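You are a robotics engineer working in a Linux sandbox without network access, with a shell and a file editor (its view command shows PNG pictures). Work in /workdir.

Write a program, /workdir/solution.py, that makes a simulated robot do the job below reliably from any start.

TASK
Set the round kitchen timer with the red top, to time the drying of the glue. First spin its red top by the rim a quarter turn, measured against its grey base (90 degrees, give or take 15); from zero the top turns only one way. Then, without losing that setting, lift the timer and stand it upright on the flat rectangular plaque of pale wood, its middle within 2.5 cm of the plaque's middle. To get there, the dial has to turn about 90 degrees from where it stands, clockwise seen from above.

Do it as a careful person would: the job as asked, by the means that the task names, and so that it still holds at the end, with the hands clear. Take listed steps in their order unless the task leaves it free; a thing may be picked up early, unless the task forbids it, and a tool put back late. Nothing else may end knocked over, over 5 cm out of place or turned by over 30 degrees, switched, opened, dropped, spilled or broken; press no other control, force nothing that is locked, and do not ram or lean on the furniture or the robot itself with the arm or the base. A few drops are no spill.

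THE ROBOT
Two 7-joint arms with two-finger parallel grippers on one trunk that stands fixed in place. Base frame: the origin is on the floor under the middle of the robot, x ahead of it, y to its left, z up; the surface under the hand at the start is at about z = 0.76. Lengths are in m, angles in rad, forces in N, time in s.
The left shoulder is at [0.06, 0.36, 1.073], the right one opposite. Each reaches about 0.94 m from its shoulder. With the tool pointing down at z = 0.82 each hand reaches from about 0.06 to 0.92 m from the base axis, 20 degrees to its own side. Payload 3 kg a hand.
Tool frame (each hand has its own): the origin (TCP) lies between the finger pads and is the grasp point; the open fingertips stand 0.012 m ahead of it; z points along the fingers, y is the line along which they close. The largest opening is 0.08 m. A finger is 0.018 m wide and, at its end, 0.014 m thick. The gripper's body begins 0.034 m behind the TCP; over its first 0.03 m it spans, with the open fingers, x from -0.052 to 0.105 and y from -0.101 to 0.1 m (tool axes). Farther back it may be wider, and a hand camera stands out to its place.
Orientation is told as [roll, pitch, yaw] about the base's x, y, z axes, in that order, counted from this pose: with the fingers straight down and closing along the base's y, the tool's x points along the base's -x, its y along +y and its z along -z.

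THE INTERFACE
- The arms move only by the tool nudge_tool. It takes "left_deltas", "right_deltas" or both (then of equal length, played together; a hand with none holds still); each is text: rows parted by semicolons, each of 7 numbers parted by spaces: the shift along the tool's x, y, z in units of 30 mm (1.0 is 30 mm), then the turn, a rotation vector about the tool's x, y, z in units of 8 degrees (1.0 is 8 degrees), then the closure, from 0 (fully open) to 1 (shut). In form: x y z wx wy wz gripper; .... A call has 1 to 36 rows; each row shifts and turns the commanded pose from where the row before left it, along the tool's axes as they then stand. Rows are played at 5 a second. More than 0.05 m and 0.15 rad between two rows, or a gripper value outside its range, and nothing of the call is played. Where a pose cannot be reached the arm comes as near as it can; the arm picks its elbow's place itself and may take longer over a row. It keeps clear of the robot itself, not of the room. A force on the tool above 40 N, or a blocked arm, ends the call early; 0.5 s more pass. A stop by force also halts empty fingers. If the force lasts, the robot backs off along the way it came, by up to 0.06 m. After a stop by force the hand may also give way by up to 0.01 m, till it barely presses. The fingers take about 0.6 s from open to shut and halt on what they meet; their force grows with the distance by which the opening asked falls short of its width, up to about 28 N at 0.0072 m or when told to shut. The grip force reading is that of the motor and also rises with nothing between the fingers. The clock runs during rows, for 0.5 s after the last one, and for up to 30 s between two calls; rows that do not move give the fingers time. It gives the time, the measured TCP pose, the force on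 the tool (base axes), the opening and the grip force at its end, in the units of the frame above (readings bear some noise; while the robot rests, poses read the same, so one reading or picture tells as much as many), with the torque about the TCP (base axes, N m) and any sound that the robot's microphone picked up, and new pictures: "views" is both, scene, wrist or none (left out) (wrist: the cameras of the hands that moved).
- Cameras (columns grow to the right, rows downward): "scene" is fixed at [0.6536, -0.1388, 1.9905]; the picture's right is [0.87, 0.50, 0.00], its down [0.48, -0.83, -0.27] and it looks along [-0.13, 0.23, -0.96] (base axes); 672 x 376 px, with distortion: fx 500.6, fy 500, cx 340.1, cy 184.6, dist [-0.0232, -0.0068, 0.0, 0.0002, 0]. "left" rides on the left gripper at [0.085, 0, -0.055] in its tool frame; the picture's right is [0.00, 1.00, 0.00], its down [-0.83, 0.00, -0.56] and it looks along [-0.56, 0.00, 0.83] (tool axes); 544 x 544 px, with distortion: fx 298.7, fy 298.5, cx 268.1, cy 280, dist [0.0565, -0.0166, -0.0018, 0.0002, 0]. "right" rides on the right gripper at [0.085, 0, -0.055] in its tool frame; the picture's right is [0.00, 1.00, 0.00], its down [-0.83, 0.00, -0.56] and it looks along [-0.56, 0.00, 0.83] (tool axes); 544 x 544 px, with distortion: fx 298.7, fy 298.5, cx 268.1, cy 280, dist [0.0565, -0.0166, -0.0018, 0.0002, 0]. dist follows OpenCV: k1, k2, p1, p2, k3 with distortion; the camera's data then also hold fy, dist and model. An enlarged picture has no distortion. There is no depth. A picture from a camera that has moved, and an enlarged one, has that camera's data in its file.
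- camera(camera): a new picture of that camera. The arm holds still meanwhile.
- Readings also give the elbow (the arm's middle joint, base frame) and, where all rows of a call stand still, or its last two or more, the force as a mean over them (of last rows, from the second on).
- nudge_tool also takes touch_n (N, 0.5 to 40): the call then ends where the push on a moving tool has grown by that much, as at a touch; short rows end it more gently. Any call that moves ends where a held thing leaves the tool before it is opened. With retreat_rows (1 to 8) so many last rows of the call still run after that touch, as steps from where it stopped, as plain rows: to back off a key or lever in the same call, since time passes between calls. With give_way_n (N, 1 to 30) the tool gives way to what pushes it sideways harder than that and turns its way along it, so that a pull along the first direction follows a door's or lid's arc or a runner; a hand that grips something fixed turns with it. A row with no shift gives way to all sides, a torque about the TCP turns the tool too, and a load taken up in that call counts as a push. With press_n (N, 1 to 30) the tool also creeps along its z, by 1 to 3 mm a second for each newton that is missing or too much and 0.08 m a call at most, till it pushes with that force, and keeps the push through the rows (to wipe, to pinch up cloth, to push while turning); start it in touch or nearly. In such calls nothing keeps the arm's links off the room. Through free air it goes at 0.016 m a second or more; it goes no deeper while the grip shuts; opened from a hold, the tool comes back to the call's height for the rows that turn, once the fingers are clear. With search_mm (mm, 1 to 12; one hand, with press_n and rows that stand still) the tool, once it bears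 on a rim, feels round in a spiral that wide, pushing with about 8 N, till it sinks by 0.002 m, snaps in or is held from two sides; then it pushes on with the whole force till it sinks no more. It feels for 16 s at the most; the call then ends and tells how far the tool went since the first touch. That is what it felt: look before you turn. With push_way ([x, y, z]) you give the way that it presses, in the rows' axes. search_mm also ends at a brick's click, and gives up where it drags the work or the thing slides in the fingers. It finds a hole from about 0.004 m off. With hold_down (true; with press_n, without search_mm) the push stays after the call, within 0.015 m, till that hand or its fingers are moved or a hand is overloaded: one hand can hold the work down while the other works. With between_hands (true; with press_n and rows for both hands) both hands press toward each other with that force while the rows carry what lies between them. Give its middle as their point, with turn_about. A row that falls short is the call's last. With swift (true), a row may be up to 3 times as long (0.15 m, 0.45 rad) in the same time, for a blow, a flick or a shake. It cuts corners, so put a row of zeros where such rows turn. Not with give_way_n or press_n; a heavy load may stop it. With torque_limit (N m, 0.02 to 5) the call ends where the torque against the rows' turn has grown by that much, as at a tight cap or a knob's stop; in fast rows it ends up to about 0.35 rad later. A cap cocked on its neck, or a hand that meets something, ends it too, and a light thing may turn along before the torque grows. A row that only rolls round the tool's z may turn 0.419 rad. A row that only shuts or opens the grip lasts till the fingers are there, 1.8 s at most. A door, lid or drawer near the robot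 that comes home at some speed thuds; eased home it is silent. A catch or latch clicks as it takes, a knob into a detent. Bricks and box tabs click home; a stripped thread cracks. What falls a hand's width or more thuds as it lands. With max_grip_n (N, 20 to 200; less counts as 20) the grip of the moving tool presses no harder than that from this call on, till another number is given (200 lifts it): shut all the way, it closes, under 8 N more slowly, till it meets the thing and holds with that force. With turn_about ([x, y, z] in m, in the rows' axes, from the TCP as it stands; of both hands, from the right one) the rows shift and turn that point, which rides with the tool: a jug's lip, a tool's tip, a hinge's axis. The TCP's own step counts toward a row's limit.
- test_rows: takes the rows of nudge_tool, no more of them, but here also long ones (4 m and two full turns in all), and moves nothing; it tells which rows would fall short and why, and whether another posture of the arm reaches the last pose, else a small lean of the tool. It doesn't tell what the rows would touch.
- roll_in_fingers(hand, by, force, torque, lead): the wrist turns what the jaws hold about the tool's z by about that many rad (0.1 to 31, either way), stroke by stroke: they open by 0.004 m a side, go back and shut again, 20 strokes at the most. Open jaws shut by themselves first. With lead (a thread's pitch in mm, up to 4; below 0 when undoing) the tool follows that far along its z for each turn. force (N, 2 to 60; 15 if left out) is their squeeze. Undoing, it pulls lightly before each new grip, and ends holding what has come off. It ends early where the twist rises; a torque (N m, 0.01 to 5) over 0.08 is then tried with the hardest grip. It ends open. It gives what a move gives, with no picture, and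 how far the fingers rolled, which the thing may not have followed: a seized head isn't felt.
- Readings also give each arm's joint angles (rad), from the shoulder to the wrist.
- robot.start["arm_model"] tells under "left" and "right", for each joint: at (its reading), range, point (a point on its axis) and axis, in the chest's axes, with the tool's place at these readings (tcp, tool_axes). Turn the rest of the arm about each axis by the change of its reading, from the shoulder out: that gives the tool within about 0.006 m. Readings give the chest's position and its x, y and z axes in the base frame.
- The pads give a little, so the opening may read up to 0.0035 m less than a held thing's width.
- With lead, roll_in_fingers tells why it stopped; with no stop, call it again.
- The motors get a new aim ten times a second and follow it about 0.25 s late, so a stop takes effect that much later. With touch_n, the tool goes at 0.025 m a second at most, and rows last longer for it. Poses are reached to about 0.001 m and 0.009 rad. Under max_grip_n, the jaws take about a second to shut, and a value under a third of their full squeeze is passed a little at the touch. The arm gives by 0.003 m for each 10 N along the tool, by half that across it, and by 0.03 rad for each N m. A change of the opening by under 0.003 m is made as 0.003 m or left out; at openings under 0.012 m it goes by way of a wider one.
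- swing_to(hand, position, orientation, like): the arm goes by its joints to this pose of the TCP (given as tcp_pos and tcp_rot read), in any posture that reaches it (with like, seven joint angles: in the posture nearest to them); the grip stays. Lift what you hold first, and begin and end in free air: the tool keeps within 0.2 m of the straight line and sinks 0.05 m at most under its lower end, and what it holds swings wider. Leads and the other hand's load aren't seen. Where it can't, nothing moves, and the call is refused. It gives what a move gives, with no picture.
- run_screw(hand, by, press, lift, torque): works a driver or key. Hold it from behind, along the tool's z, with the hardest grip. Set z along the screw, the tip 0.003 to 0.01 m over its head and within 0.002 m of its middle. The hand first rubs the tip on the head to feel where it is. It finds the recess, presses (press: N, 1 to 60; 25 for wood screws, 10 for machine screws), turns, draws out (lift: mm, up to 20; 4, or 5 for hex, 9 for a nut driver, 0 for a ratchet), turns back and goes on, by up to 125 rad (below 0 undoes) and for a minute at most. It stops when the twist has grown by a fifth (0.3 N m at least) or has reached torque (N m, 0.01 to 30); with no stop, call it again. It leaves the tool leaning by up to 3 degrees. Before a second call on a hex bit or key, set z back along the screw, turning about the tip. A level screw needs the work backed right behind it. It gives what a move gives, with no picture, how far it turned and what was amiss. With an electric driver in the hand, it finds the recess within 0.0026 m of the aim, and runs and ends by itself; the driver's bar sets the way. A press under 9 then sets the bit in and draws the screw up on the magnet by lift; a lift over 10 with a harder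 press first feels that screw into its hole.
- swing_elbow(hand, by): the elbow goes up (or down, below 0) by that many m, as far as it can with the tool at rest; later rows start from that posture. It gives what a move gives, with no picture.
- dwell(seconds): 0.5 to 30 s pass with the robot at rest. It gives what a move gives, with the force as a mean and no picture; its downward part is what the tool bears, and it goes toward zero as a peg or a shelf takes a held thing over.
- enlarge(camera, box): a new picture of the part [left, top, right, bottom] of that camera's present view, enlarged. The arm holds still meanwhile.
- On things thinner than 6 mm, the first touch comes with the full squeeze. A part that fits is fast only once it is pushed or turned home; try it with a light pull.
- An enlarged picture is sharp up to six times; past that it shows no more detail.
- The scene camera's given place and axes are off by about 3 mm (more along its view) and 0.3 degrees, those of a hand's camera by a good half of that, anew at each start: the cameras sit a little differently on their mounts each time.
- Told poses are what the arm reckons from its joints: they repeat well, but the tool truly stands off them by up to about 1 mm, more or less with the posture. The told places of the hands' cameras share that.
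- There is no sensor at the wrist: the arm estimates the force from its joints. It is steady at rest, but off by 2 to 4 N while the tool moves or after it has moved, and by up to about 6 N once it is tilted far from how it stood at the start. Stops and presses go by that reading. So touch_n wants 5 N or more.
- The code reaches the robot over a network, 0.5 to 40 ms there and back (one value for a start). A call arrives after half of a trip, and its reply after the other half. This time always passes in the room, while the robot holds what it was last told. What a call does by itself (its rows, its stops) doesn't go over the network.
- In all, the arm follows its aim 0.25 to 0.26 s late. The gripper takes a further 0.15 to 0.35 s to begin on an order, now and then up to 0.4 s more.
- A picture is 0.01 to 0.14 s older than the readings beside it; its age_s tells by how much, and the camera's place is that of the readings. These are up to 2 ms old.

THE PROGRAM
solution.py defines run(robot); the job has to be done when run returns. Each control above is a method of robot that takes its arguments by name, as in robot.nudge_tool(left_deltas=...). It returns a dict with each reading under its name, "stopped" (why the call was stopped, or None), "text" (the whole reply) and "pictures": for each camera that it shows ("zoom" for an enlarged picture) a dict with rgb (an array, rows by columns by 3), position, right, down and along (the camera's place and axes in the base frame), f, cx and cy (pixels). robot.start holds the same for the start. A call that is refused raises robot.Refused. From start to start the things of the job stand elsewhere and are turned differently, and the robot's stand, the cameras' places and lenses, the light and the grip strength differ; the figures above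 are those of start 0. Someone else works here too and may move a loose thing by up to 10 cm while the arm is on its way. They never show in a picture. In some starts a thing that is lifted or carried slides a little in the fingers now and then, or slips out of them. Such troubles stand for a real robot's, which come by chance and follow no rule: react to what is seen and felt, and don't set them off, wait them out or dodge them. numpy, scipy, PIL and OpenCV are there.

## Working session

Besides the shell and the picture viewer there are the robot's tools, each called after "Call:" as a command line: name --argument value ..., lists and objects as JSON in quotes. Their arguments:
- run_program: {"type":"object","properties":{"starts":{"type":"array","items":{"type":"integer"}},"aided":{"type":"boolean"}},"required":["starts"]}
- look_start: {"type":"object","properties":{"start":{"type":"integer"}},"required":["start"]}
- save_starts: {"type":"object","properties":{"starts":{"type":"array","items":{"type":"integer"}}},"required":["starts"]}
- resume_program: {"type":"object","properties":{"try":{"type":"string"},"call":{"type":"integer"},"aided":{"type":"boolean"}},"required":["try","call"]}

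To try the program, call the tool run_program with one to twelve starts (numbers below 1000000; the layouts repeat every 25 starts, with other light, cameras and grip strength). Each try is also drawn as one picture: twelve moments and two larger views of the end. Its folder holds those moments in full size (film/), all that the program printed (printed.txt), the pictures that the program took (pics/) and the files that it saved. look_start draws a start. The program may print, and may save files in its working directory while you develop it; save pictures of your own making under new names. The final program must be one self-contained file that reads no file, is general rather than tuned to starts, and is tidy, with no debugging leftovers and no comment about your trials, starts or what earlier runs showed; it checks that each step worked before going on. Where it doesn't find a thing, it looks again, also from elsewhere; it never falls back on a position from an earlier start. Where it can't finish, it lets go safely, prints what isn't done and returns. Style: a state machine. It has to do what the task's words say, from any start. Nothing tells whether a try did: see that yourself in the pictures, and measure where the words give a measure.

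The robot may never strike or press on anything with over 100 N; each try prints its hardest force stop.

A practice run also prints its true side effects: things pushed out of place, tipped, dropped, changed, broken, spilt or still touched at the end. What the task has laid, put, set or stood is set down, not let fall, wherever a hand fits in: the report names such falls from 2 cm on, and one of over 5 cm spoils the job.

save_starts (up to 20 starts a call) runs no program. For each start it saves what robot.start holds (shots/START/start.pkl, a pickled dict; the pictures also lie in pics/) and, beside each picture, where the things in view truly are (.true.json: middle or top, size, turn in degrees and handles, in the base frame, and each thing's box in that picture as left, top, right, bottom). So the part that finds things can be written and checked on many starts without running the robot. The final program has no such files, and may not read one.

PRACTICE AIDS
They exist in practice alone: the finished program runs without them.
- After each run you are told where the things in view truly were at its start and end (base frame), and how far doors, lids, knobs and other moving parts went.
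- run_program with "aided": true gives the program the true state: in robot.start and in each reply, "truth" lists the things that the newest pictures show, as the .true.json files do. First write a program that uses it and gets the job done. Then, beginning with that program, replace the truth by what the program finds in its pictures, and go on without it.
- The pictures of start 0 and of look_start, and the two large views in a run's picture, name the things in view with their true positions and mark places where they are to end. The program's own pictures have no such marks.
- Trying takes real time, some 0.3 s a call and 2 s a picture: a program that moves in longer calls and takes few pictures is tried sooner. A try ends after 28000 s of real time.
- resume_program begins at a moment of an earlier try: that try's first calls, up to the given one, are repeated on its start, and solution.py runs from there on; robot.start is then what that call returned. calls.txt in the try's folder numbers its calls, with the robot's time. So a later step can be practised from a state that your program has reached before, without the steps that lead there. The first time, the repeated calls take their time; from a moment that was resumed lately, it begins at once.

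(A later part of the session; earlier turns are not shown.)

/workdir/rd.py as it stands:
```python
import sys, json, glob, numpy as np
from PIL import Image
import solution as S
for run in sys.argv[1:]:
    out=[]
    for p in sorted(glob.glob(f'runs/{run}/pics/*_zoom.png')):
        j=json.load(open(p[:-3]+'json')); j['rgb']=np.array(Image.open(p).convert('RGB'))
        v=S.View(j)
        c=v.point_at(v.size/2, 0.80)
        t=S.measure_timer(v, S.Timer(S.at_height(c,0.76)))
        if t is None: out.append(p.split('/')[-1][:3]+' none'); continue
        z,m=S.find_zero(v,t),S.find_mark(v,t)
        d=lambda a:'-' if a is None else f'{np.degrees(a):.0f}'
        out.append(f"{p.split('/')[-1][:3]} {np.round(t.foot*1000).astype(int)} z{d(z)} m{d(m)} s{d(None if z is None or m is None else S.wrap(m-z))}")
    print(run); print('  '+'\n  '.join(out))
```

```bash
cd /workdir && cat src/a_vision.py src/b_job.py > solution.py && diff final_v1.py solution.py; cp solution.py final_v2.py; md5sum solution.py
```

```text
592,593c592,595
< PRESS = 20.0
< DIAL_SQUEEZE = 26.0  # light enough for the base to settle flat on the table
---
> FIRST_PRESS = 23.0
> PRESS_STEP = 3.0
> PRESS_RANGE = (17.0, 29.0)
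> SQUEEZE_OVER_PRESS = 3.0  # on the rim: light enough for the base to settle flat on the table
640a643
>         self.press = FIRST_PRESS
793c796
<         return State.TURN if self.take(DIAL_GRIP, yaw, DIAL_SQUEEZE) else State.RELEASE
---
>         return State.TURN if self.take(DIAL_GRIP, yaw, self.press + SQUEEZE_OVER_PRESS) else State.RELEASE
796,797c799,806
<         """Turn the top while pressing the base onto the table."""
<         self.hand.roll(self.stroke, PRESS)
---
>         """Turn the top while pressing the base onto the table.
> 
>         A stroke falls short where the base turns along. So the next one presses harder, unless
>         this one was stopped or pushed the fingers down the rim.
>         """
>         hand, height = self.hand, self.hand.position[2]
>         firm = hand.roll(self.stroke, self.press) and height - hand.position[2] < 0.004
>         self.press = float(np.clip(self.press + (PRESS_STEP if firm else -PRESS_STEP), *PRESS_RANGE))
ee194e8ea91670e46f158d7ee3a457c6  solution.py
```

Call:
run_program --starts '[212,213,214,215,216,217,218,219,220,221,222,223]' --aided false

```text
start 212: the program ran to its end; ended at 72 s after 61 calls; force stops 0; side effects: none; picture: runs/023_start212/film.png
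truly, at the start (base frame, m): dial middle [0.64, 0.031, 0.808], turned to 0.0 degrees (shut 0.0, open 355.0); kitchen timer middle [0.64, 0.031, 0.777], turned 28.0 degrees; wooden plaque middle [0.468, 0.032, 0.764], turned 57.0 degrees; sanding block middle [0.83, -0.23, 0.775], turned 0.0 degrees; wooden craft stick middle [0.76, 0.055, 0.761], turned -4.0 degrees; glass mixing mat middle [0.763, 0.218, 0.762], turned -90.0 degrees; low spacer block middle [0.763, 0.351, 0.768], turned -97.0 degrees; large wooden heart middle [0.909, -0.01, 0.761], turned -85.0 degrees; art brush middle [0.97, -0.156, 0.765], turned 0.0 degrees; art brush middle [0.97, -0.128, 0.765], turned 0.0 degrees; sponge middle [1.0, -0.235, 0.776]; art brush middle [0.97, -0.1, 0.765], turned 0.0 degrees; vintage label card middle [0.82, 0.411, 0.76], turned -91.0 degrees
truly, at the end (base frame, m): dial middle [0.469, 0.033, 0.817], turned to 95.3 degrees (shut 0.0, open 355.0); kitchen timer middle [0.469, 0.033, 0.786], turned 24.0 degrees; wooden plaque middle [0.469, 0.031, 0.764], turned 57.0 degrees; wooden craft stick middle [0.76, 0.055, 0.761], turned -4.0 degrees; glass mixing mat middle [0.763, 0.218, 0.762], turned -90.0 degrees
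truly, parts that move: dial turns from 0 (shut) to 355 (open) degrees: 0 at the start, 0 to 98.6 on the way, 95.3 at the end
Done: the dial reads 96 degrees, and the timer stands 2 mm from the middle of the plaque.

start 213: the program ran to its end; ended at 86 s after 92 calls; force stops 0; side effects: none; picture: runs/023_start213/film.png
truly, at the start (base frame, m): dial middle [0.487, 0.284, 0.808], turned to 0.0 degrees (shut 0.0, open 355.0); kitchen timer middle [0.487, 0.284, 0.777], turned 162.0 degrees; wooden plaque middle [0.426, -0.028, 0.764], turned 124.0 degrees; wooden craft stick middle [0.71, 0.055, 0.761], turned -4.0 degrees; glass mixing mat middle [0.713, 0.218, 0.762], turned -90.0 degrees; sanding block middle [0.78, -0.23, 0.775], turned 0.0 degrees; large wooden heart middle [0.859, -0.01, 0.761], turned -85.0 degrees; pen cap middle [0.894, 0.11, 0.765], turned -180.0 degrees; low spacer block middle [0.713, 0.351, 0.768], turned -97.0 degrees
truly, at the end (base frame, m): dial middle [0.424, -0.029, 0.817], turned to 96.2 degrees (shut 0.0, open 355.0); kitchen timer middle [0.424, -0.029, 0.786], turned -176.0 degrees; wooden plaque middle [0.421, -0.034, 0.764], turned 128.0 degrees; wooden craft stick middle [0.71, 0.055, 0.761], turned -4.0 degrees; glass mixing mat middle [0.713, 0.218, 0.762], turned -90.0 degrees
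truly, parts that move: dial turns from 0 (shut) to 355 (open) degrees: 0 at the start, 0 to 100.9 on the way, 96.2 at the end
Done: the dial reads 96 degrees, and the timer stands 5 mm from the middle of the plaque.

start 214: the program ran to its end; ended at 58 s after 57 calls; force stops 0; side effects: none; picture: runs/023_start214/film.png
truly, at the start (base frame, m): dial middle [0.527, 0.111, 0.808], turned to 0.0 degrees (shut 0.0, open 355.0); kitchen timer middle [0.527, 0.111, 0.777], turned -70.0 degrees; wooden plaque middle [0.475, -0.176, 0.764], turned 5.0 degrees; low spacer block middle [0.713, 0.301, 0.768], turned -97.0 degrees; sanding block middle [0.78, -0.28, 0.775], turned 0.0 degrees; glass mixing mat middle [0.713, 0.168, 0.762], turned -90.0 degrees; vintage label card middle [0.77, 0.362, 0.76], turned -91.0 degrees; coral ranunculus middle [0.806, 0.405, 0.777], turned -90.0 degrees; white daisy middle [0.817, 0.375, 0.769], turned -90.0 degrees; wooden craft stick middle [0.71, 0.005, 0.761], turned -4.0 degrees; sprig of pearl buds middle [0.85, 0.274, 0.765], turned -90.0 degrees; rolled paper rose middle [0.869, 0.281, 0.768], turned -90.0 degrees; white rosebud middle [0.896, 0.292, 0.774], turned -90.0 degrees; peach daisy middle [0.898, 0.368, 0.777], turned -90.0 degrees; peach daisy middle [0.896, 0.254, 0.784], turned -90.0 degrees; tall support block middle [0.805, 0.589, 0.853], turned -90.0 degrees
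truly, at the end (base frame, m): dial middle [0.475, -0.179, 0.817], turned to 97.6 degrees (shut 0.0, open 355.0); kitchen timer middle [0.475, -0.179, 0.786], turned -74.0 degrees; wooden plaque middle [0.476, -0.176, 0.764], turned 5.0 degrees; wooden craft stick middle [0.71, 0.005, 0.761], turned -4.0 degrees; sanding block middle [0.78, -0.28, 0.775], turned 0.0 degrees
truly, parts that move: dial turns from 0 (shut) to 355 (open) degrees: 0 at the start, 0 to 99.7 on the way, 97.6 at the end
Done: the dial reads 98 degrees, and the timer stands 3 mm from the middle of the plaque.

start 215: the program ran to its end; ended at 68 s after 61 calls; force stops 0; side effects: none; picture: runs/023_start215/film.png
truly, at the start (base frame, m): dial middle [0.54, 0.098, 0.808], turned to 0.0 degrees (shut 0.0, open 355.0); kitchen timer middle [0.54, 0.098, 0.777], turned -88.0 degrees; wooden plaque middle [0.52, -0.083, 0.764], turned 55.0 degrees; sanding block middle [0.78, -0.18, 0.775], turned 0.0 degrees; glass mixing mat middle [0.713, 0.268, 0.762], turned -90.0 degrees; sponge middle [0.95, -0.185, 0.776]; low spacer block middle [0.713, 0.401, 0.768], turned -97.0 degrees; wooden craft stick middle [0.71, 0.105, 0.761], turned -4.0 degrees; art brush middle [0.92, -0.106, 0.765], turned 0.0 degrees; art brush middle [0.92, -0.078, 0.765], turned 0.0 degrees; art brush middle [0.92, -0.05, 0.765], turned 0.0 degrees; large wooden heart middle [0.859, 0.04, 0.761], turned -85.0 degrees; piece of cream muslin middle [0.977, -0.493, 0.86], its own corners [[0.908, -0.389, 0.861], [0.902, -0.587, 0.861], [1.04, -0.594, 0.861], [1.047, -0.397, 0.861]], 100% lying open; vintage label card middle [0.77, 0.462, 0.76], turned -91.0 degrees
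truly, at the end (base frame, m): dial middle [0.519, -0.082, 0.817], turned to 93.6 degrees (shut 0.0, open 355.0); kitchen timer middle [0.519, -0.082, 0.786], turned -94.0 degrees; wooden plaque middle [0.52, -0.083, 0.764], turned 55.0 degrees; wooden craft stick middle [0.71, 0.105, 0.761], turned -4.0 degrees; sanding block middle [0.78, -0.18, 0.775], turned 0.0 degrees; large wooden heart middle [0.859, 0.04, 0.761], turned -85.0 degrees; glass mixing mat middle [0.713, 0.268, 0.762], turned -90.0 degrees; art brush middle [0.92, -0.078, 0.765], turned 0.0 degrees; art brush middle [0.92, -0.05, 0.765], turned 0.0 degrees; art brush middle [0.92, -0.106, 0.765], turned 0.0 degrees
truly, parts that move: dial turns from 0 (shut) to 355 (open) degrees: 0 at the start, 0 to 96.9 on the way, 93.6 at the end
Done: the dial reads 94 degrees, and the timer stands 2 mm from the middle of the plaque.

start 216: the program ran to its end; ended at 75 s after 61 calls; force stops 0; side effects: none; picture: runs/023_start216/film.png
truly, at the start (base frame, m): dial middle [0.549, -0.093, 0.808], turned to 0.0 degrees (shut 0.0, open 355.0); kitchen timer middle [0.549, -0.093, 0.777], turned 126.0 degrees; wooden plaque middle [0.441, -0.248, 0.764], turned 54.0 degrees; wooden craft stick middle [0.71, 0.005, 0.761], turned -4.0 degrees; glass mixing mat middle [0.713, 0.168, 0.762], turned -90.0 degrees; large wooden heart middle [0.859, -0.06, 0.761], turned -85.0 degrees; pen cap middle [0.894, 0.06, 0.765], turned -180.0 degrees; black fine-liner pen middle [0.893, 0.115, 0.765], turned -180.0 degrees; sanding block middle [0.78, -0.28, 0.775], turned 0.0 degrees; low spacer block middle [0.713, 0.301, 0.768], turned -97.0 degrees; tin of gilding wax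 middle [0.97, 0.0, 0.768], turned -90.0 degrees; sprig of pearl buds middle [0.85, 0.274, 0.765], turned -90.0 degrees
truly, at the end (base frame, m): dial middle [0.44, -0.251, 0.817], turned to 89.0 degrees (shut 0.0, open 355.0); kitchen timer middle [0.44, -0.251, 0.786], turned 116.0 degrees; wooden plaque middle [0.442, -0.248, 0.764], turned 54.0 degrees; sanding block middle [0.78, -0.28, 0.775], turned 0.0 degrees; wooden craft stick middle [0.71, 0.005, 0.761], turned -4.0 degrees
truly, parts that move: dial turns from 0 (shut) to 355 (open) degrees: 0 at the start, 0 to 92.9 on the way, 89 at the end
Done: the dial reads 90 degrees, and the timer stands 3 mm from the middle of the plaque.

start 217: the program ran to its end; ended at 78 s after 79 calls; force stops 0; side effects: none; picture: runs/023_start217/film.png
truly, at the start (base frame, m): dial middle [0.541, 0.092, 0.808], turned to 0.0 degrees (shut 0.0, open 355.0); kitchen timer middle [0.541, 0.092, 0.777], turned -78.0 degrees; wooden plaque middle [0.566, -0.044, 0.764], turned 130.0 degrees; sanding block middle [0.73, -0.23, 0.775], turned 0.0 degrees; glass mixing mat middle [0.663, 0.218, 0.762], turned -90.0 degrees; low spacer block middle [0.663, 0.351, 0.768], turned -97.0 degrees; wooden craft stick middle [0.66, 0.055, 0.761], turned -4.0 degrees; vintage label card middle [0.72, 0.412, 0.76], turned -91.0 degrees; white daisy middle [0.767, 0.425, 0.769], turned -90.0 degrees; coral ranunculus middle [0.756, 0.455, 0.777], turned -90.0 degrees; sprig of pearl buds middle [0.8, 0.324, 0.765], turned -90.0 degrees; rolled paper rose middle [0.819, 0.331, 0.768], turned -90.0 degrees; large wooden heart middle [0.809, -0.01, 0.761], turned -85.0 degrees; peach daisy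 middle [0.846, 0.304, 0.784], turned -90.0 degrees; art brush middle [0.87, -0.156, 0.765], turned 0.0 degrees; art brush middle [0.87, -0.128, 0.765], turned 0.0 degrees
truly, at the end (base frame, m): dial middle [0.565, -0.042, 0.817], turned to 92.6 degrees (shut 0.0, open 355.0); kitchen timer middle [0.565, -0.042, 0.786], turned -85.0 degrees; wooden plaque middle [0.566, -0.044, 0.764], turned 130.0 degrees; wooden craft stick middle [0.66, 0.055, 0.761], turned -4.0 degrees; sanding block middle [0.73, -0.23, 0.775], turned 0.0 degrees; large wooden heart middle [0.809, -0.01, 0.761], turned -85.0 degrees; glass mixing mat middle [0.663, 0.218, 0.762], turned -90.0 degrees; pen cap middle [0.844, 0.11, 0.765], turned 180.0 degrees; art brush middle [0.87, -0.1, 0.765], turned 0.0 degrees; art brush middle [0.87, -0.128, 0.765], turned 0.0 degrees; black fine-liner pen middle [0.843, 0.165, 0.765], turned 180.0 degrees; art brush middle [0.87, -0.156, 0.765], turned 0.0 degrees; tin of gilding wax middle [0.92, 0.05, 0.768], turned -90.0 degrees; low spacer block middle [0.663, 0.351, 0.768], turned -97.0 degrees; sponge middle [0.9, -0.235, 0.776]
truly, parts that move: dial turns from 0 (shut) to 355 (open) degrees: 0 at the start, 0 to 96.7 on the way, 92.6 at the end
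Done: the dial reads 93 degrees, and the timer stands 1 mm from the middle of the plaque.

start 218: the program ran to its end; ended at 76 s after 61 calls; force stops 0; side effects: none; picture: runs/023_start218/film.png
truly, at the start (base frame, m): dial middle [0.653, -0.021, 0.808], turned to 0.0 degrees (shut 0.0, open 355.0); kitchen timer middle [0.653, -0.021, 0.777], turned 104.0 degrees; wooden plaque middle [0.604, -0.239, 0.764], turned 16.0 degrees; glass mixing mat middle [0.763, 0.168, 0.762], turned -90.0 degrees; wooden craft stick middle [0.76, 0.005, 0.761], turned -4.0 degrees; low spacer block middle [0.763, 0.301, 0.768], turned -97.0 degrees
truly, at the end (base frame, m): dial middle [0.606, -0.237, 0.817], turned to 94.8 degrees (shut 0.0, open 355.0); kitchen timer middle [0.606, -0.237, 0.786], turned 100.0 degrees; wooden plaque middle [0.605, -0.239, 0.764], turned 16.0 degrees; sanding block middle [0.83, -0.28, 0.775], turned 0.0 degrees; wooden craft stick middle [0.76, 0.005, 0.761], turned -4.0 degrees; large wooden heart middle [0.909, -0.06, 0.761], turned -85.0 degrees; art brush middle [0.97, -0.206, 0.765], turned 0.0 degrees; art brush middle [0.97, -0.178, 0.765], turned 0.0 degrees
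truly, parts that move: dial turns from 0 (shut) to 355 (open) degrees: 0 at the start, 0 to 99.1 on the way, 94.8 at the end
Done: the dial reads 96 degrees, and the timer stands 3 mm from the middle of the plaque.

start 219: the program ran to its end; ended at 112 s after 84 calls; force stops 0; side effects: none; picture: runs/023_start219/film.png
truly, at the start (base frame, m): dial middle [0.57, 0.228, 0.808], turned to 0.0 degrees (shut 0.0, open 355.0); kitchen timer middle [0.57, 0.228, 0.777], turned 62.0 degrees; wooden plaque middle [0.426, -0.125, 0.764], turned 134.0 degrees; low spacer block middle [0.713, 0.351, 0.768], turned -97.0 degrees; vintage label card middle [0.77, 0.412, 0.76], turned -91.0 degrees; glass mixing mat middle [0.713, 0.218, 0.762], turned -90.0 degrees; coral ranunculus middle [0.806, 0.455, 0.777], turned -90.0 degrees; white daisy middle [0.817, 0.425, 0.769], turned -90.0 degrees; sprig of pearl buds middle [0.85, 0.324, 0.765], turned -90.0 degrees; rolled paper rose middle [0.869, 0.331, 0.768], turned -90.0 degrees; tall support block middle [0.804, 0.639, 0.853], turned -90.0 degrees; peach daisy middle [0.898, 0.418, 0.777], turned -90.0 degrees; white rosebud middle [0.896, 0.342, 0.774], turned -90.0 degrees; peach daisy middle [0.896, 0.304, 0.784], turned -90.0 degrees; green rosebud middle [0.912, 0.455, 0.773], turned -90.0 degrees; wooden craft stick middle [0.71, 0.055, 0.761], turned -4.0 degrees
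truly, at the end (base frame, m): dial middle [0.426, -0.123, 0.817], turned to 89.3 degrees (shut 0.0, open 355.0); kitchen timer middle [0.426, -0.123, 0.786], turned 61.0 degrees; wooden plaque middle [0.426, -0.125, 0.764], turned 134.0 degrees; wooden craft stick middle [0.71, 0.055, 0.761], turned -4.0 degrees; sanding block middle [0.78, -0.23, 0.775], turned 0.0 degrees
truly, parts that move: dial turns from 0 (shut) to 355 (open) degrees: 0 at the start, 0 to 102.2 on the way, 89.3 at the end
Done: the dial reads 90 degrees, and the timer stands 2 mm from the middle of the plaque.

start 220: the program ran to its end; ended at 61 s after 60 calls; force stops 0; side effects: none; picture: runs/023_start220/film.png
truly, at the start (base frame, m): dial middle [0.522, 0.205, 0.808], turned to 0.0 degrees (shut 0.0, open 355.0); kitchen timer middle [0.522, 0.205, 0.777], turned -1.0 degrees; wooden plaque middle [0.568, -0.172, 0.764], turned 30.0 degrees; low spacer block middle [0.713, 0.351, 0.768], turned -97.0 degrees; vintage label card middle [0.77, 0.412, 0.76], turned -91.0 degrees; glass mixing mat middle [0.713, 0.218, 0.762], turned -90.0 degrees; wooden craft stick middle [0.71, 0.055, 0.761], turned -4.0 degrees; coral ranunculus middle [0.806, 0.455, 0.777], turned -90.0 degrees; white daisy middle [0.817, 0.425, 0.769], turned -90.0 degrees; sanding block middle [0.78, -0.23, 0.775], turned 0.0 degrees; sprig of pearl buds middle [0.85, 0.324, 0.765], turned -90.0 degrees; rolled paper rose middle [0.869, 0.331, 0.768], turned -90.0 degrees; tall support block middle [0.805, 0.639, 0.853], turned -90.0 degrees; peach daisy middle [0.898, 0.418, 0.777], turned -90.0 degrees; white rosebud middle [0.896, 0.342, 0.774], turned -90.0 degrees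; large wooden heart middle [0.859, -0.01, 0.761], turned -85.0 degrees
truly, at the end (base frame, m): dial middle [0.567, -0.172, 0.817], turned to 89.8 degrees (shut 0.0, open 355.0); kitchen timer middle [0.567, -0.172, 0.786], turned -11.0 degrees; wooden plaque middle [0.569, -0.172, 0.764], turned 30.0 degrees; sanding block middle [0.78, -0.23, 0.775], turned 0.0 degrees; wooden craft stick middle [0.71, 0.055, 0.761], turned -4.0 degrees; large wooden heart middle [0.859, -0.01, 0.761], turned -85.0 degrees; art brush middle [0.92, -0.156, 0.765], turned 0.0 degrees; art brush middle [0.92, -0.128, 0.765], turned 0.0 degrees; art brush middle [0.92, -0.1, 0.765], turned 0.0 degrees; sponge middle [0.95, -0.235, 0.776]
truly, parts that move: dial turns from 0 (shut) to 355 (open) degrees: 0 at the start, 0 to 92.6 on the way, 89.8 at the end
Done: the dial reads 91 degrees, and the timer stands 2 mm from the middle of the plaque.

start 221: the program ran to its end; ended at 74 s after 61 calls; force stops 0; side effects: none; picture: runs/023_start221/film.png
truly, at the start (base frame, m): dial middle [0.454, -0.089, 0.808], turned to 0.0 degrees (shut 0.0, open 355.0); kitchen timer middle [0.454, -0.089, 0.777], turned 151.0 degrees; wooden plaque middle [0.588, -0.251, 0.764], turned 84.0 degrees; glass mixing mat middle [0.713, 0.168, 0.762], turned -90.0 degrees; wooden craft stick middle [0.71, 0.005, 0.761], turned -4.0 degrees; low spacer block middle [0.713, 0.301, 0.768], turned -97.0 degrees; sanding block middle [0.78, -0.28, 0.775], turned 0.0 degrees; vintage label card middle [0.77, 0.362, 0.76], turned -91.0 degrees; black fine-liner pen middle [0.893, 0.115, 0.765], turned -180.0 degrees; sprig of pearl buds middle [0.85, 0.274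, 0.765], turned -90.0 degrees; pen cap middle [0.894, 0.06, 0.765], turned -180.0 degrees; large wooden heart middle [0.859, -0.06, 0.761], turned -85.0 degrees
truly, at the end (base frame, m): dial middle [0.588, -0.253, 0.817], turned to 92.4 degrees (shut 0.0, open 355.0); kitchen timer middle [0.588, -0.253, 0.786], turned 144.0 degrees; wooden plaque middle [0.588, -0.251, 0.764], turned 84.0 degrees; sanding block middle [0.78, -0.28, 0.775], turned 0.0 degrees; wooden craft stick middle [0.71, 0.005, 0.761], turned -4.0 degrees; art brush middle [0.92, -0.206, 0.765], turned 0.0 degrees; large wooden heart middle [0.859, -0.06, 0.761], turned -85.0 degrees; sponge middle [0.95, -0.285, 0.776]; art brush middle [0.92, -0.178, 0.765], turned 0.0 degrees; art brush middle [0.92, -0.15, 0.765], turned 0.0 degrees
truly, parts that move: dial turns from 0 (shut) to 355 (open) degrees: 0 at the start, 0 to 96.1 on the way, 92.4 at the end
Done: the dial reads 93 degrees, and the timer stands 1 mm from the middle of the plaque.

start 222: the program ran to its end; ended at 75 s after 65 calls; force stops 0; side effects: none; picture: runs/023_start222/film.png
truly, at the start (base frame, m): dial middle [0.5, 0.299, 0.808], turned to 0.0 degrees (shut 0.0, open 355.0); kitchen timer middle [0.5, 0.299, 0.777], turned 12.0 degrees; wooden plaque middle [0.43, -0.165, 0.764], turned -76.0 degrees; sanding block middle [0.73, -0.23, 0.775], turned 0.0 degrees; large wooden heart middle [0.809, -0.01, 0.761], turned -85.0 degrees; wooden craft stick middle [0.66, 0.055, 0.761], turned -4.0 degrees; low spacer block middle [0.663, 0.351, 0.768], turned -97.0 degrees; art brush middle [0.87, -0.128, 0.765], turned 0.0 degrees; art brush middle [0.87, -0.1, 0.765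], turned 0.0 degrees; art brush middle [0.87, -0.156, 0.765], turned 0.0 degrees; sponge middle [0.9, -0.235, 0.776]; vintage label card middle [0.72, 0.412, 0.76], turned -91.0 degrees; glass mixing mat middle [0.663, 0.218, 0.762], turned -90.0 degrees; coral ranunculus middle [0.756, 0.455, 0.777], turned -90.0 degrees; pen cap middle [0.844, 0.11, 0.765], turned -180.0 degrees; white daisy middle [0.767, 0.425, 0.769], turned -90.0 degrees
truly, at the end (base frame, m): dial middle [0.43, -0.164, 0.817], turned to 84.1 degrees (shut 0.0, open 355.0); kitchen timer middle [0.43, -0.164, 0.786], turned 0.0 degrees; wooden plaque middle [0.43, -0.165, 0.764], turned -76.0 degrees; sanding block middle [0.73, -0.23, 0.775], turned 0.0 degrees; wooden craft stick middle [0.66, 0.055, 0.761], turned -4.0 degrees
truly, parts that move: dial turns from 0 (shut) to 355 (open) degrees: 0 at the start, 0 to 88.1 on the way, 84.1 at the end
Done: the dial reads 85 degrees, and the timer stands 1 mm from the middle of the plaque.

start 223: the program ran to its end; ended at 60 s after 63 calls; force stops 0; side effects: none; picture: runs/023_start223/film.png
truly, at the start (base frame, m): dial middle [0.656, -0.087, 0.808], turned to 0.0 degrees (shut 0.0, open 355.0); kitchen timer middle [0.656, -0.087, 0.777], turned 48.0 degrees; wooden plaque middle [0.504, -0.156, 0.764], turned -90.0 degrees; glass mixing mat middle [0.763, 0.218, 0.762], turned -90.0 degrees; wooden craft stick middle [0.76, 0.055, 0.761], turned -4.0 degrees; low spacer block middle [0.763, 0.351, 0.768], turned -97.0 degrees; sanding block middle [0.83, -0.23, 0.775], turned 0.0 degrees
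truly, at the end (base frame, m): dial middle [0.502, -0.16, 0.817], turned to 91.4 degrees (shut 0.0, open 355.0); kitchen timer middle [0.502, -0.16, 0.786], turned 38.0 degrees; wooden plaque middle [0.504, -0.156, 0.764], turned -90.0 degrees; sanding block middle [0.83, -0.23, 0.775], turned 0.0 degrees; wooden craft stick middle [0.76, 0.055, 0.761], turned -4.0 degrees
truly, parts that move: dial turns from 0 (shut) to 355 (open) degrees: 0 at the start, 0 to 94 on the way, 91.4 at the end
Done: the dial reads 92 degrees, and the timer stands 2 mm from the middle of the plaque.
```

```bash
cd /workdir && python3 rd.py 023_start213 023_start217 023_start219; for s in 213 217 219; do echo $s; awk '{printf "%s:%s%s ", $1, $2, substr($4,1,1)}' runs/023_start$s/calls.txt; echo; ls runs/023_start$s/pics | grep png | tr '\n' ' '; echo; done
```

```text
023_start213
  010 [514 228 760] z90 m90 s0
  013 [515 226 760] z90 m90 s0
  017 [515 229 760] z90 m- s-
  020 [516 229 760] z90 m- s-
  022 [516 229 760] z90 m- s-
  025 [515 227 760] z90 m90 s1
  039 [516 227 760] z-12 m88 s100
  041 [516 227 760] z-12 m88 s100
  055 [498 162 760] z-13 m- s-
  058 [498 162 760] z-13 m86 s99
  060 [498 162 760] z-13 m86 s99
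  076 [449  37 760] z-4 m- s-
  080 [449  37 760] z-4 m93 s97
  082 [449  37 760] z-4 m94 s97
  100 [423 -30 769] z-3 m93 s96
  102 [423 -30 769] z-3 m93 s96
023_start217
  010 [529 151 759] z-168 m-168 s0
  013 [527 157 759] z-168 m-168 s1
  016 [527 158 760] z-168 m- s-
  020 [527 159 760] z-169 m- s-
  022 [527 159 760] z-168 m- s-
  026 [528 158 759] z-169 m-168 s0
  039 [529 156 760] z90 m- s-
  041 [529 156 760] z90 m- s-
  044 [530 157 759] z90 m-174 s96
  056 [530 150 760] z91 m- s-
  058 [530 150 760] z91 m- s-
  062 [531 151 760] z91 m-175 s95
  083 [564 -44 769] z92 m- s-
  085 [564 -44 769] z92 m- s-
  088 [565 -43 769] z92 m-175 s93
023_start219
  010 [546 303 760] z- m- s-
  013 [546 302 759] z-28 m- s-
  017 [544 301 759] z-29 m- s-
  020 [544 301 759] z-29 m- s-
  022 [544 301 759] z-29 m- s-
  026 [546 300 760] z-28 m-28 s-0
  040 [547 303 759] z-130 m- s-
  042 [547 303 759] z-130 m- s-
  045 [546 300 759] z-130 m-29 s101
  059 [546 302 760] z-121 m- s-
  061 [546 302 760] z-121 m- s-
  065 [547 299 760] z-120 m-29 s92
  090 [ 427 -121  768] z-119 m- s-
  092 [ 427 -121  768] z-119 m- s-
  096 [ 426 -124  768] z-119 m-28 s90
213
1:2.0n 2:5.5n 3:5.5c 4:9.3n 5:9.3c 6:12.0n 7:12.0c 8:12.0e 9:13.3n 10:13.4c 11:13.4e 12:17.2n 13:17.2c 14:17.3e 15:18.2n 16:18.3c 17:18.3e 18:18.4c 19:18.4e 20:21.2n 21:21.2c 22:21.3e 23:25.4n 24:27.9n 25:27.9c 26:30.0n 27:32.8n 28:34.9n 29:36.3n 30:37.2n 31:38.1n 32:38.2c 33:38.2e 34:38.3c 35:38.3e 36:39.5n 37:42.6n 38:42.7c 39:44.7n 40:46.1n 41:46.1c 42:47.6n 43:49.4n 44:50.5n 45:51.5n 46:51.5c 47:51.5e 48:52.5n 49:52.5c 50:52.5e 51:52.6c 52:52.7e 53:53.6n 54:56.8n 55:56.8c 56:58.3n 57:59.7n 58:59.7c 59:61.5n 60:61.5c 61:63.0n 62:64.7n 63:65.8n 64:66.8n 65:66.8c 66:66.8e 67:68.0n 68:68.0c 69:68.1e 70:68.2c 71:68.2e 72:69.2n 73:72.3n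 74:72.3c 75:73.9n 76:75.2n 77:75.2c 78:76.6n 79:76.6c 80:76.7c 81:79.4n 82:79.5c 83:81.0n 84:82.4n 85:83.3n 86:83.3c 87:83.4e 88:83.4c 89:83.5e 90:85.2n 91:86.2n 92:86.2c 
000_left.png 000_right.png 000_scene.png 004_scene.png 006_left.png 009_left.png 010_zoom.png 012_left.png 013_zoom.png 016_left.png 017_zoom.png 019_left.png 020_zoom.png 021_left.png 022_zoom.png 024_left.png 025_zoom.png 029_left.png 038_left.png 039_zoom.png 040_left.png 041_zoom.png 044_left.png 048_left.png 054_left.png 055_zoom.png 057_left.png 058_zoom.png 059_left.png 060_zoom.png 064_left.png 067_left.png 069_left.png 075_left.png 076_zoom.png 079_left.png 080_zoom.png 081_left.png 082_zoom.png 085_left.png 089_left.png 091_left.png 092_left.png 095_left.png 099_left.png 100_zoom.png 101_left.png 102_zoom.png 106_left.png 
217
1:2.5n 2:5.2n 3:5.2c 4:9.2n 5:9.2c 6:11.0n 7:11.0c 8:11.1e 9:12.2n 10:12.2c 11:12.2e 12:16.0n 13:16.0c 14:16.0e 15:16.9n 16:16.9c 17:16.9e 18:17.0c 19:17.0e 20:22.1n 21:22.1c 22:22.2e 23:23.5n 24:25.9n 25:25.9c 26:27.4n 27:30.2n 28:32.1n 29:33.4n 30:34.4n 31:35.3n 32:35.3c 33:35.3e 34:35.3c 35:35.4e 36:38.3n 37:38.3c 38:38.3e 39:40.7n 40:43.8n 41:43.8c 42:45.3n 43:46.8n 44:48.5n 45:49.6n 46:50.6n 47:50.6c 48:50.6e 49:50.6c 50:50.6e 51:53.0n 52:53.0c 53:53.0e 54:55.4n 55:58.5n 56:58.5c 57:60.2n 58:61.5n 59:61.5c 60:63.1n 61:63.1c 62:64.6n 63:64.6c 64:64.6c 65:67.4n 66:67.4c 67:68.9n 68:70.2n 69:71.1n 70:71.1c 71:71.1e 72:71.2c 73:71.2e 74:73.5n 75:73.5c 76:73.5e 77:75.3n 78:77.6n 79:77.6c 
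000_left.png 000_right.png 000_scene.png 004_scene.png 006_left.png 009_left.png 010_zoom.png 012_left.png 013_zoom.png 015_left.png 016_zoom.png 019_left.png 020_zoom.png 021_left.png 022_zoom.png 025_left.png 026_zoom.png 029_left.png 038_left.png 039_zoom.png 040_left.png 041_zoom.png 043_left.png 044_zoom.png 048_left.png 055_left.png 056_zoom.png 057_left.png 058_zoom.png 061_left.png 062_zoom.png 066_left.png 069_left.png 071_left.png 074_left.png 075_left.png 077_left.png 082_left.png 083_zoom.png 084_left.png 085_zoom.png 087_left.png 088_zoom.png 092_left.png 
219
1:2.4n 2:5.5n 3:5.5c 4:9.7n 5:9.8c 6:12.6n 7:12.6c 8:12.6e 9:13.8n 10:13.8c 11:13.9e 12:17.6n 13:17.6c 14:17.7e 15:18.6n 16:18.7c 17:18.7e 18:18.8c 19:18.8e 20:26.4n 21:26.4c 22:26.4e 23:33.6n 24:36.0n 25:36.0c 26:38.1n 27:40.9n 28:43.0n 29:44.3n 30:45.2n 31:46.1n 32:46.2c 33:46.2e 34:46.3c 35:46.3e 36:50.9n 37:50.9c 38:50.9e 39:56.7n 40:59.1n 41:59.1c 42:61.6n 43:63.3n 44:65.3n 45:66.7n 46:67.6n 47:68.6n 48:68.7c 49:68.7e 50:68.7c 51:68.8e 52:74.8n 53:74.8c 54:74.8e 55:79.6n 56:82.7n 57:82.7c 58:84.2n 59:85.6n 60:85.6c 61:87.4n 62:87.4c 63:89.1n 64:89.2c 65:90.9n 66:90.9c 67:92.7n 68:92.7c 69:92.7c 70:95.5n 71:95.5c 72:97.0n 73:98.4n 74:99.3n 75:99.3c 76:99.4e 77:99.4c 78:99.4e 79:104.6n 80:104.6c 81:104.7e 82:106.4n 83:111.6n 84:111.6c 
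000_left.png 000_right.png 000_scene.png 004_scene.png 006_left.png 009_left.png 010_zoom.png 012_left.png 013_zoom.png 016_left.png 017_zoom.png 019_left.png 020_zoom.png 021_left.png 022_zoom.png 025_left.png 026_zoom.png 030_left.png 039_left.png 040_zoom.png 041_left.png 042_zoom.png 044_left.png 045_zoom.png 049_left.png 058_left.png 059_zoom.png 060_left.png 061_zoom.png 064_left.png 065_zoom.png 069_left.png 072_left.png 074_left.png 077_left.png 079_left.png 081_left.png 082_left.png 085_left.png 089_left.png 090_zoom.png 091_left.png 092_zoom.png 095_left.png 096_zoom.png 100_left.png 
```

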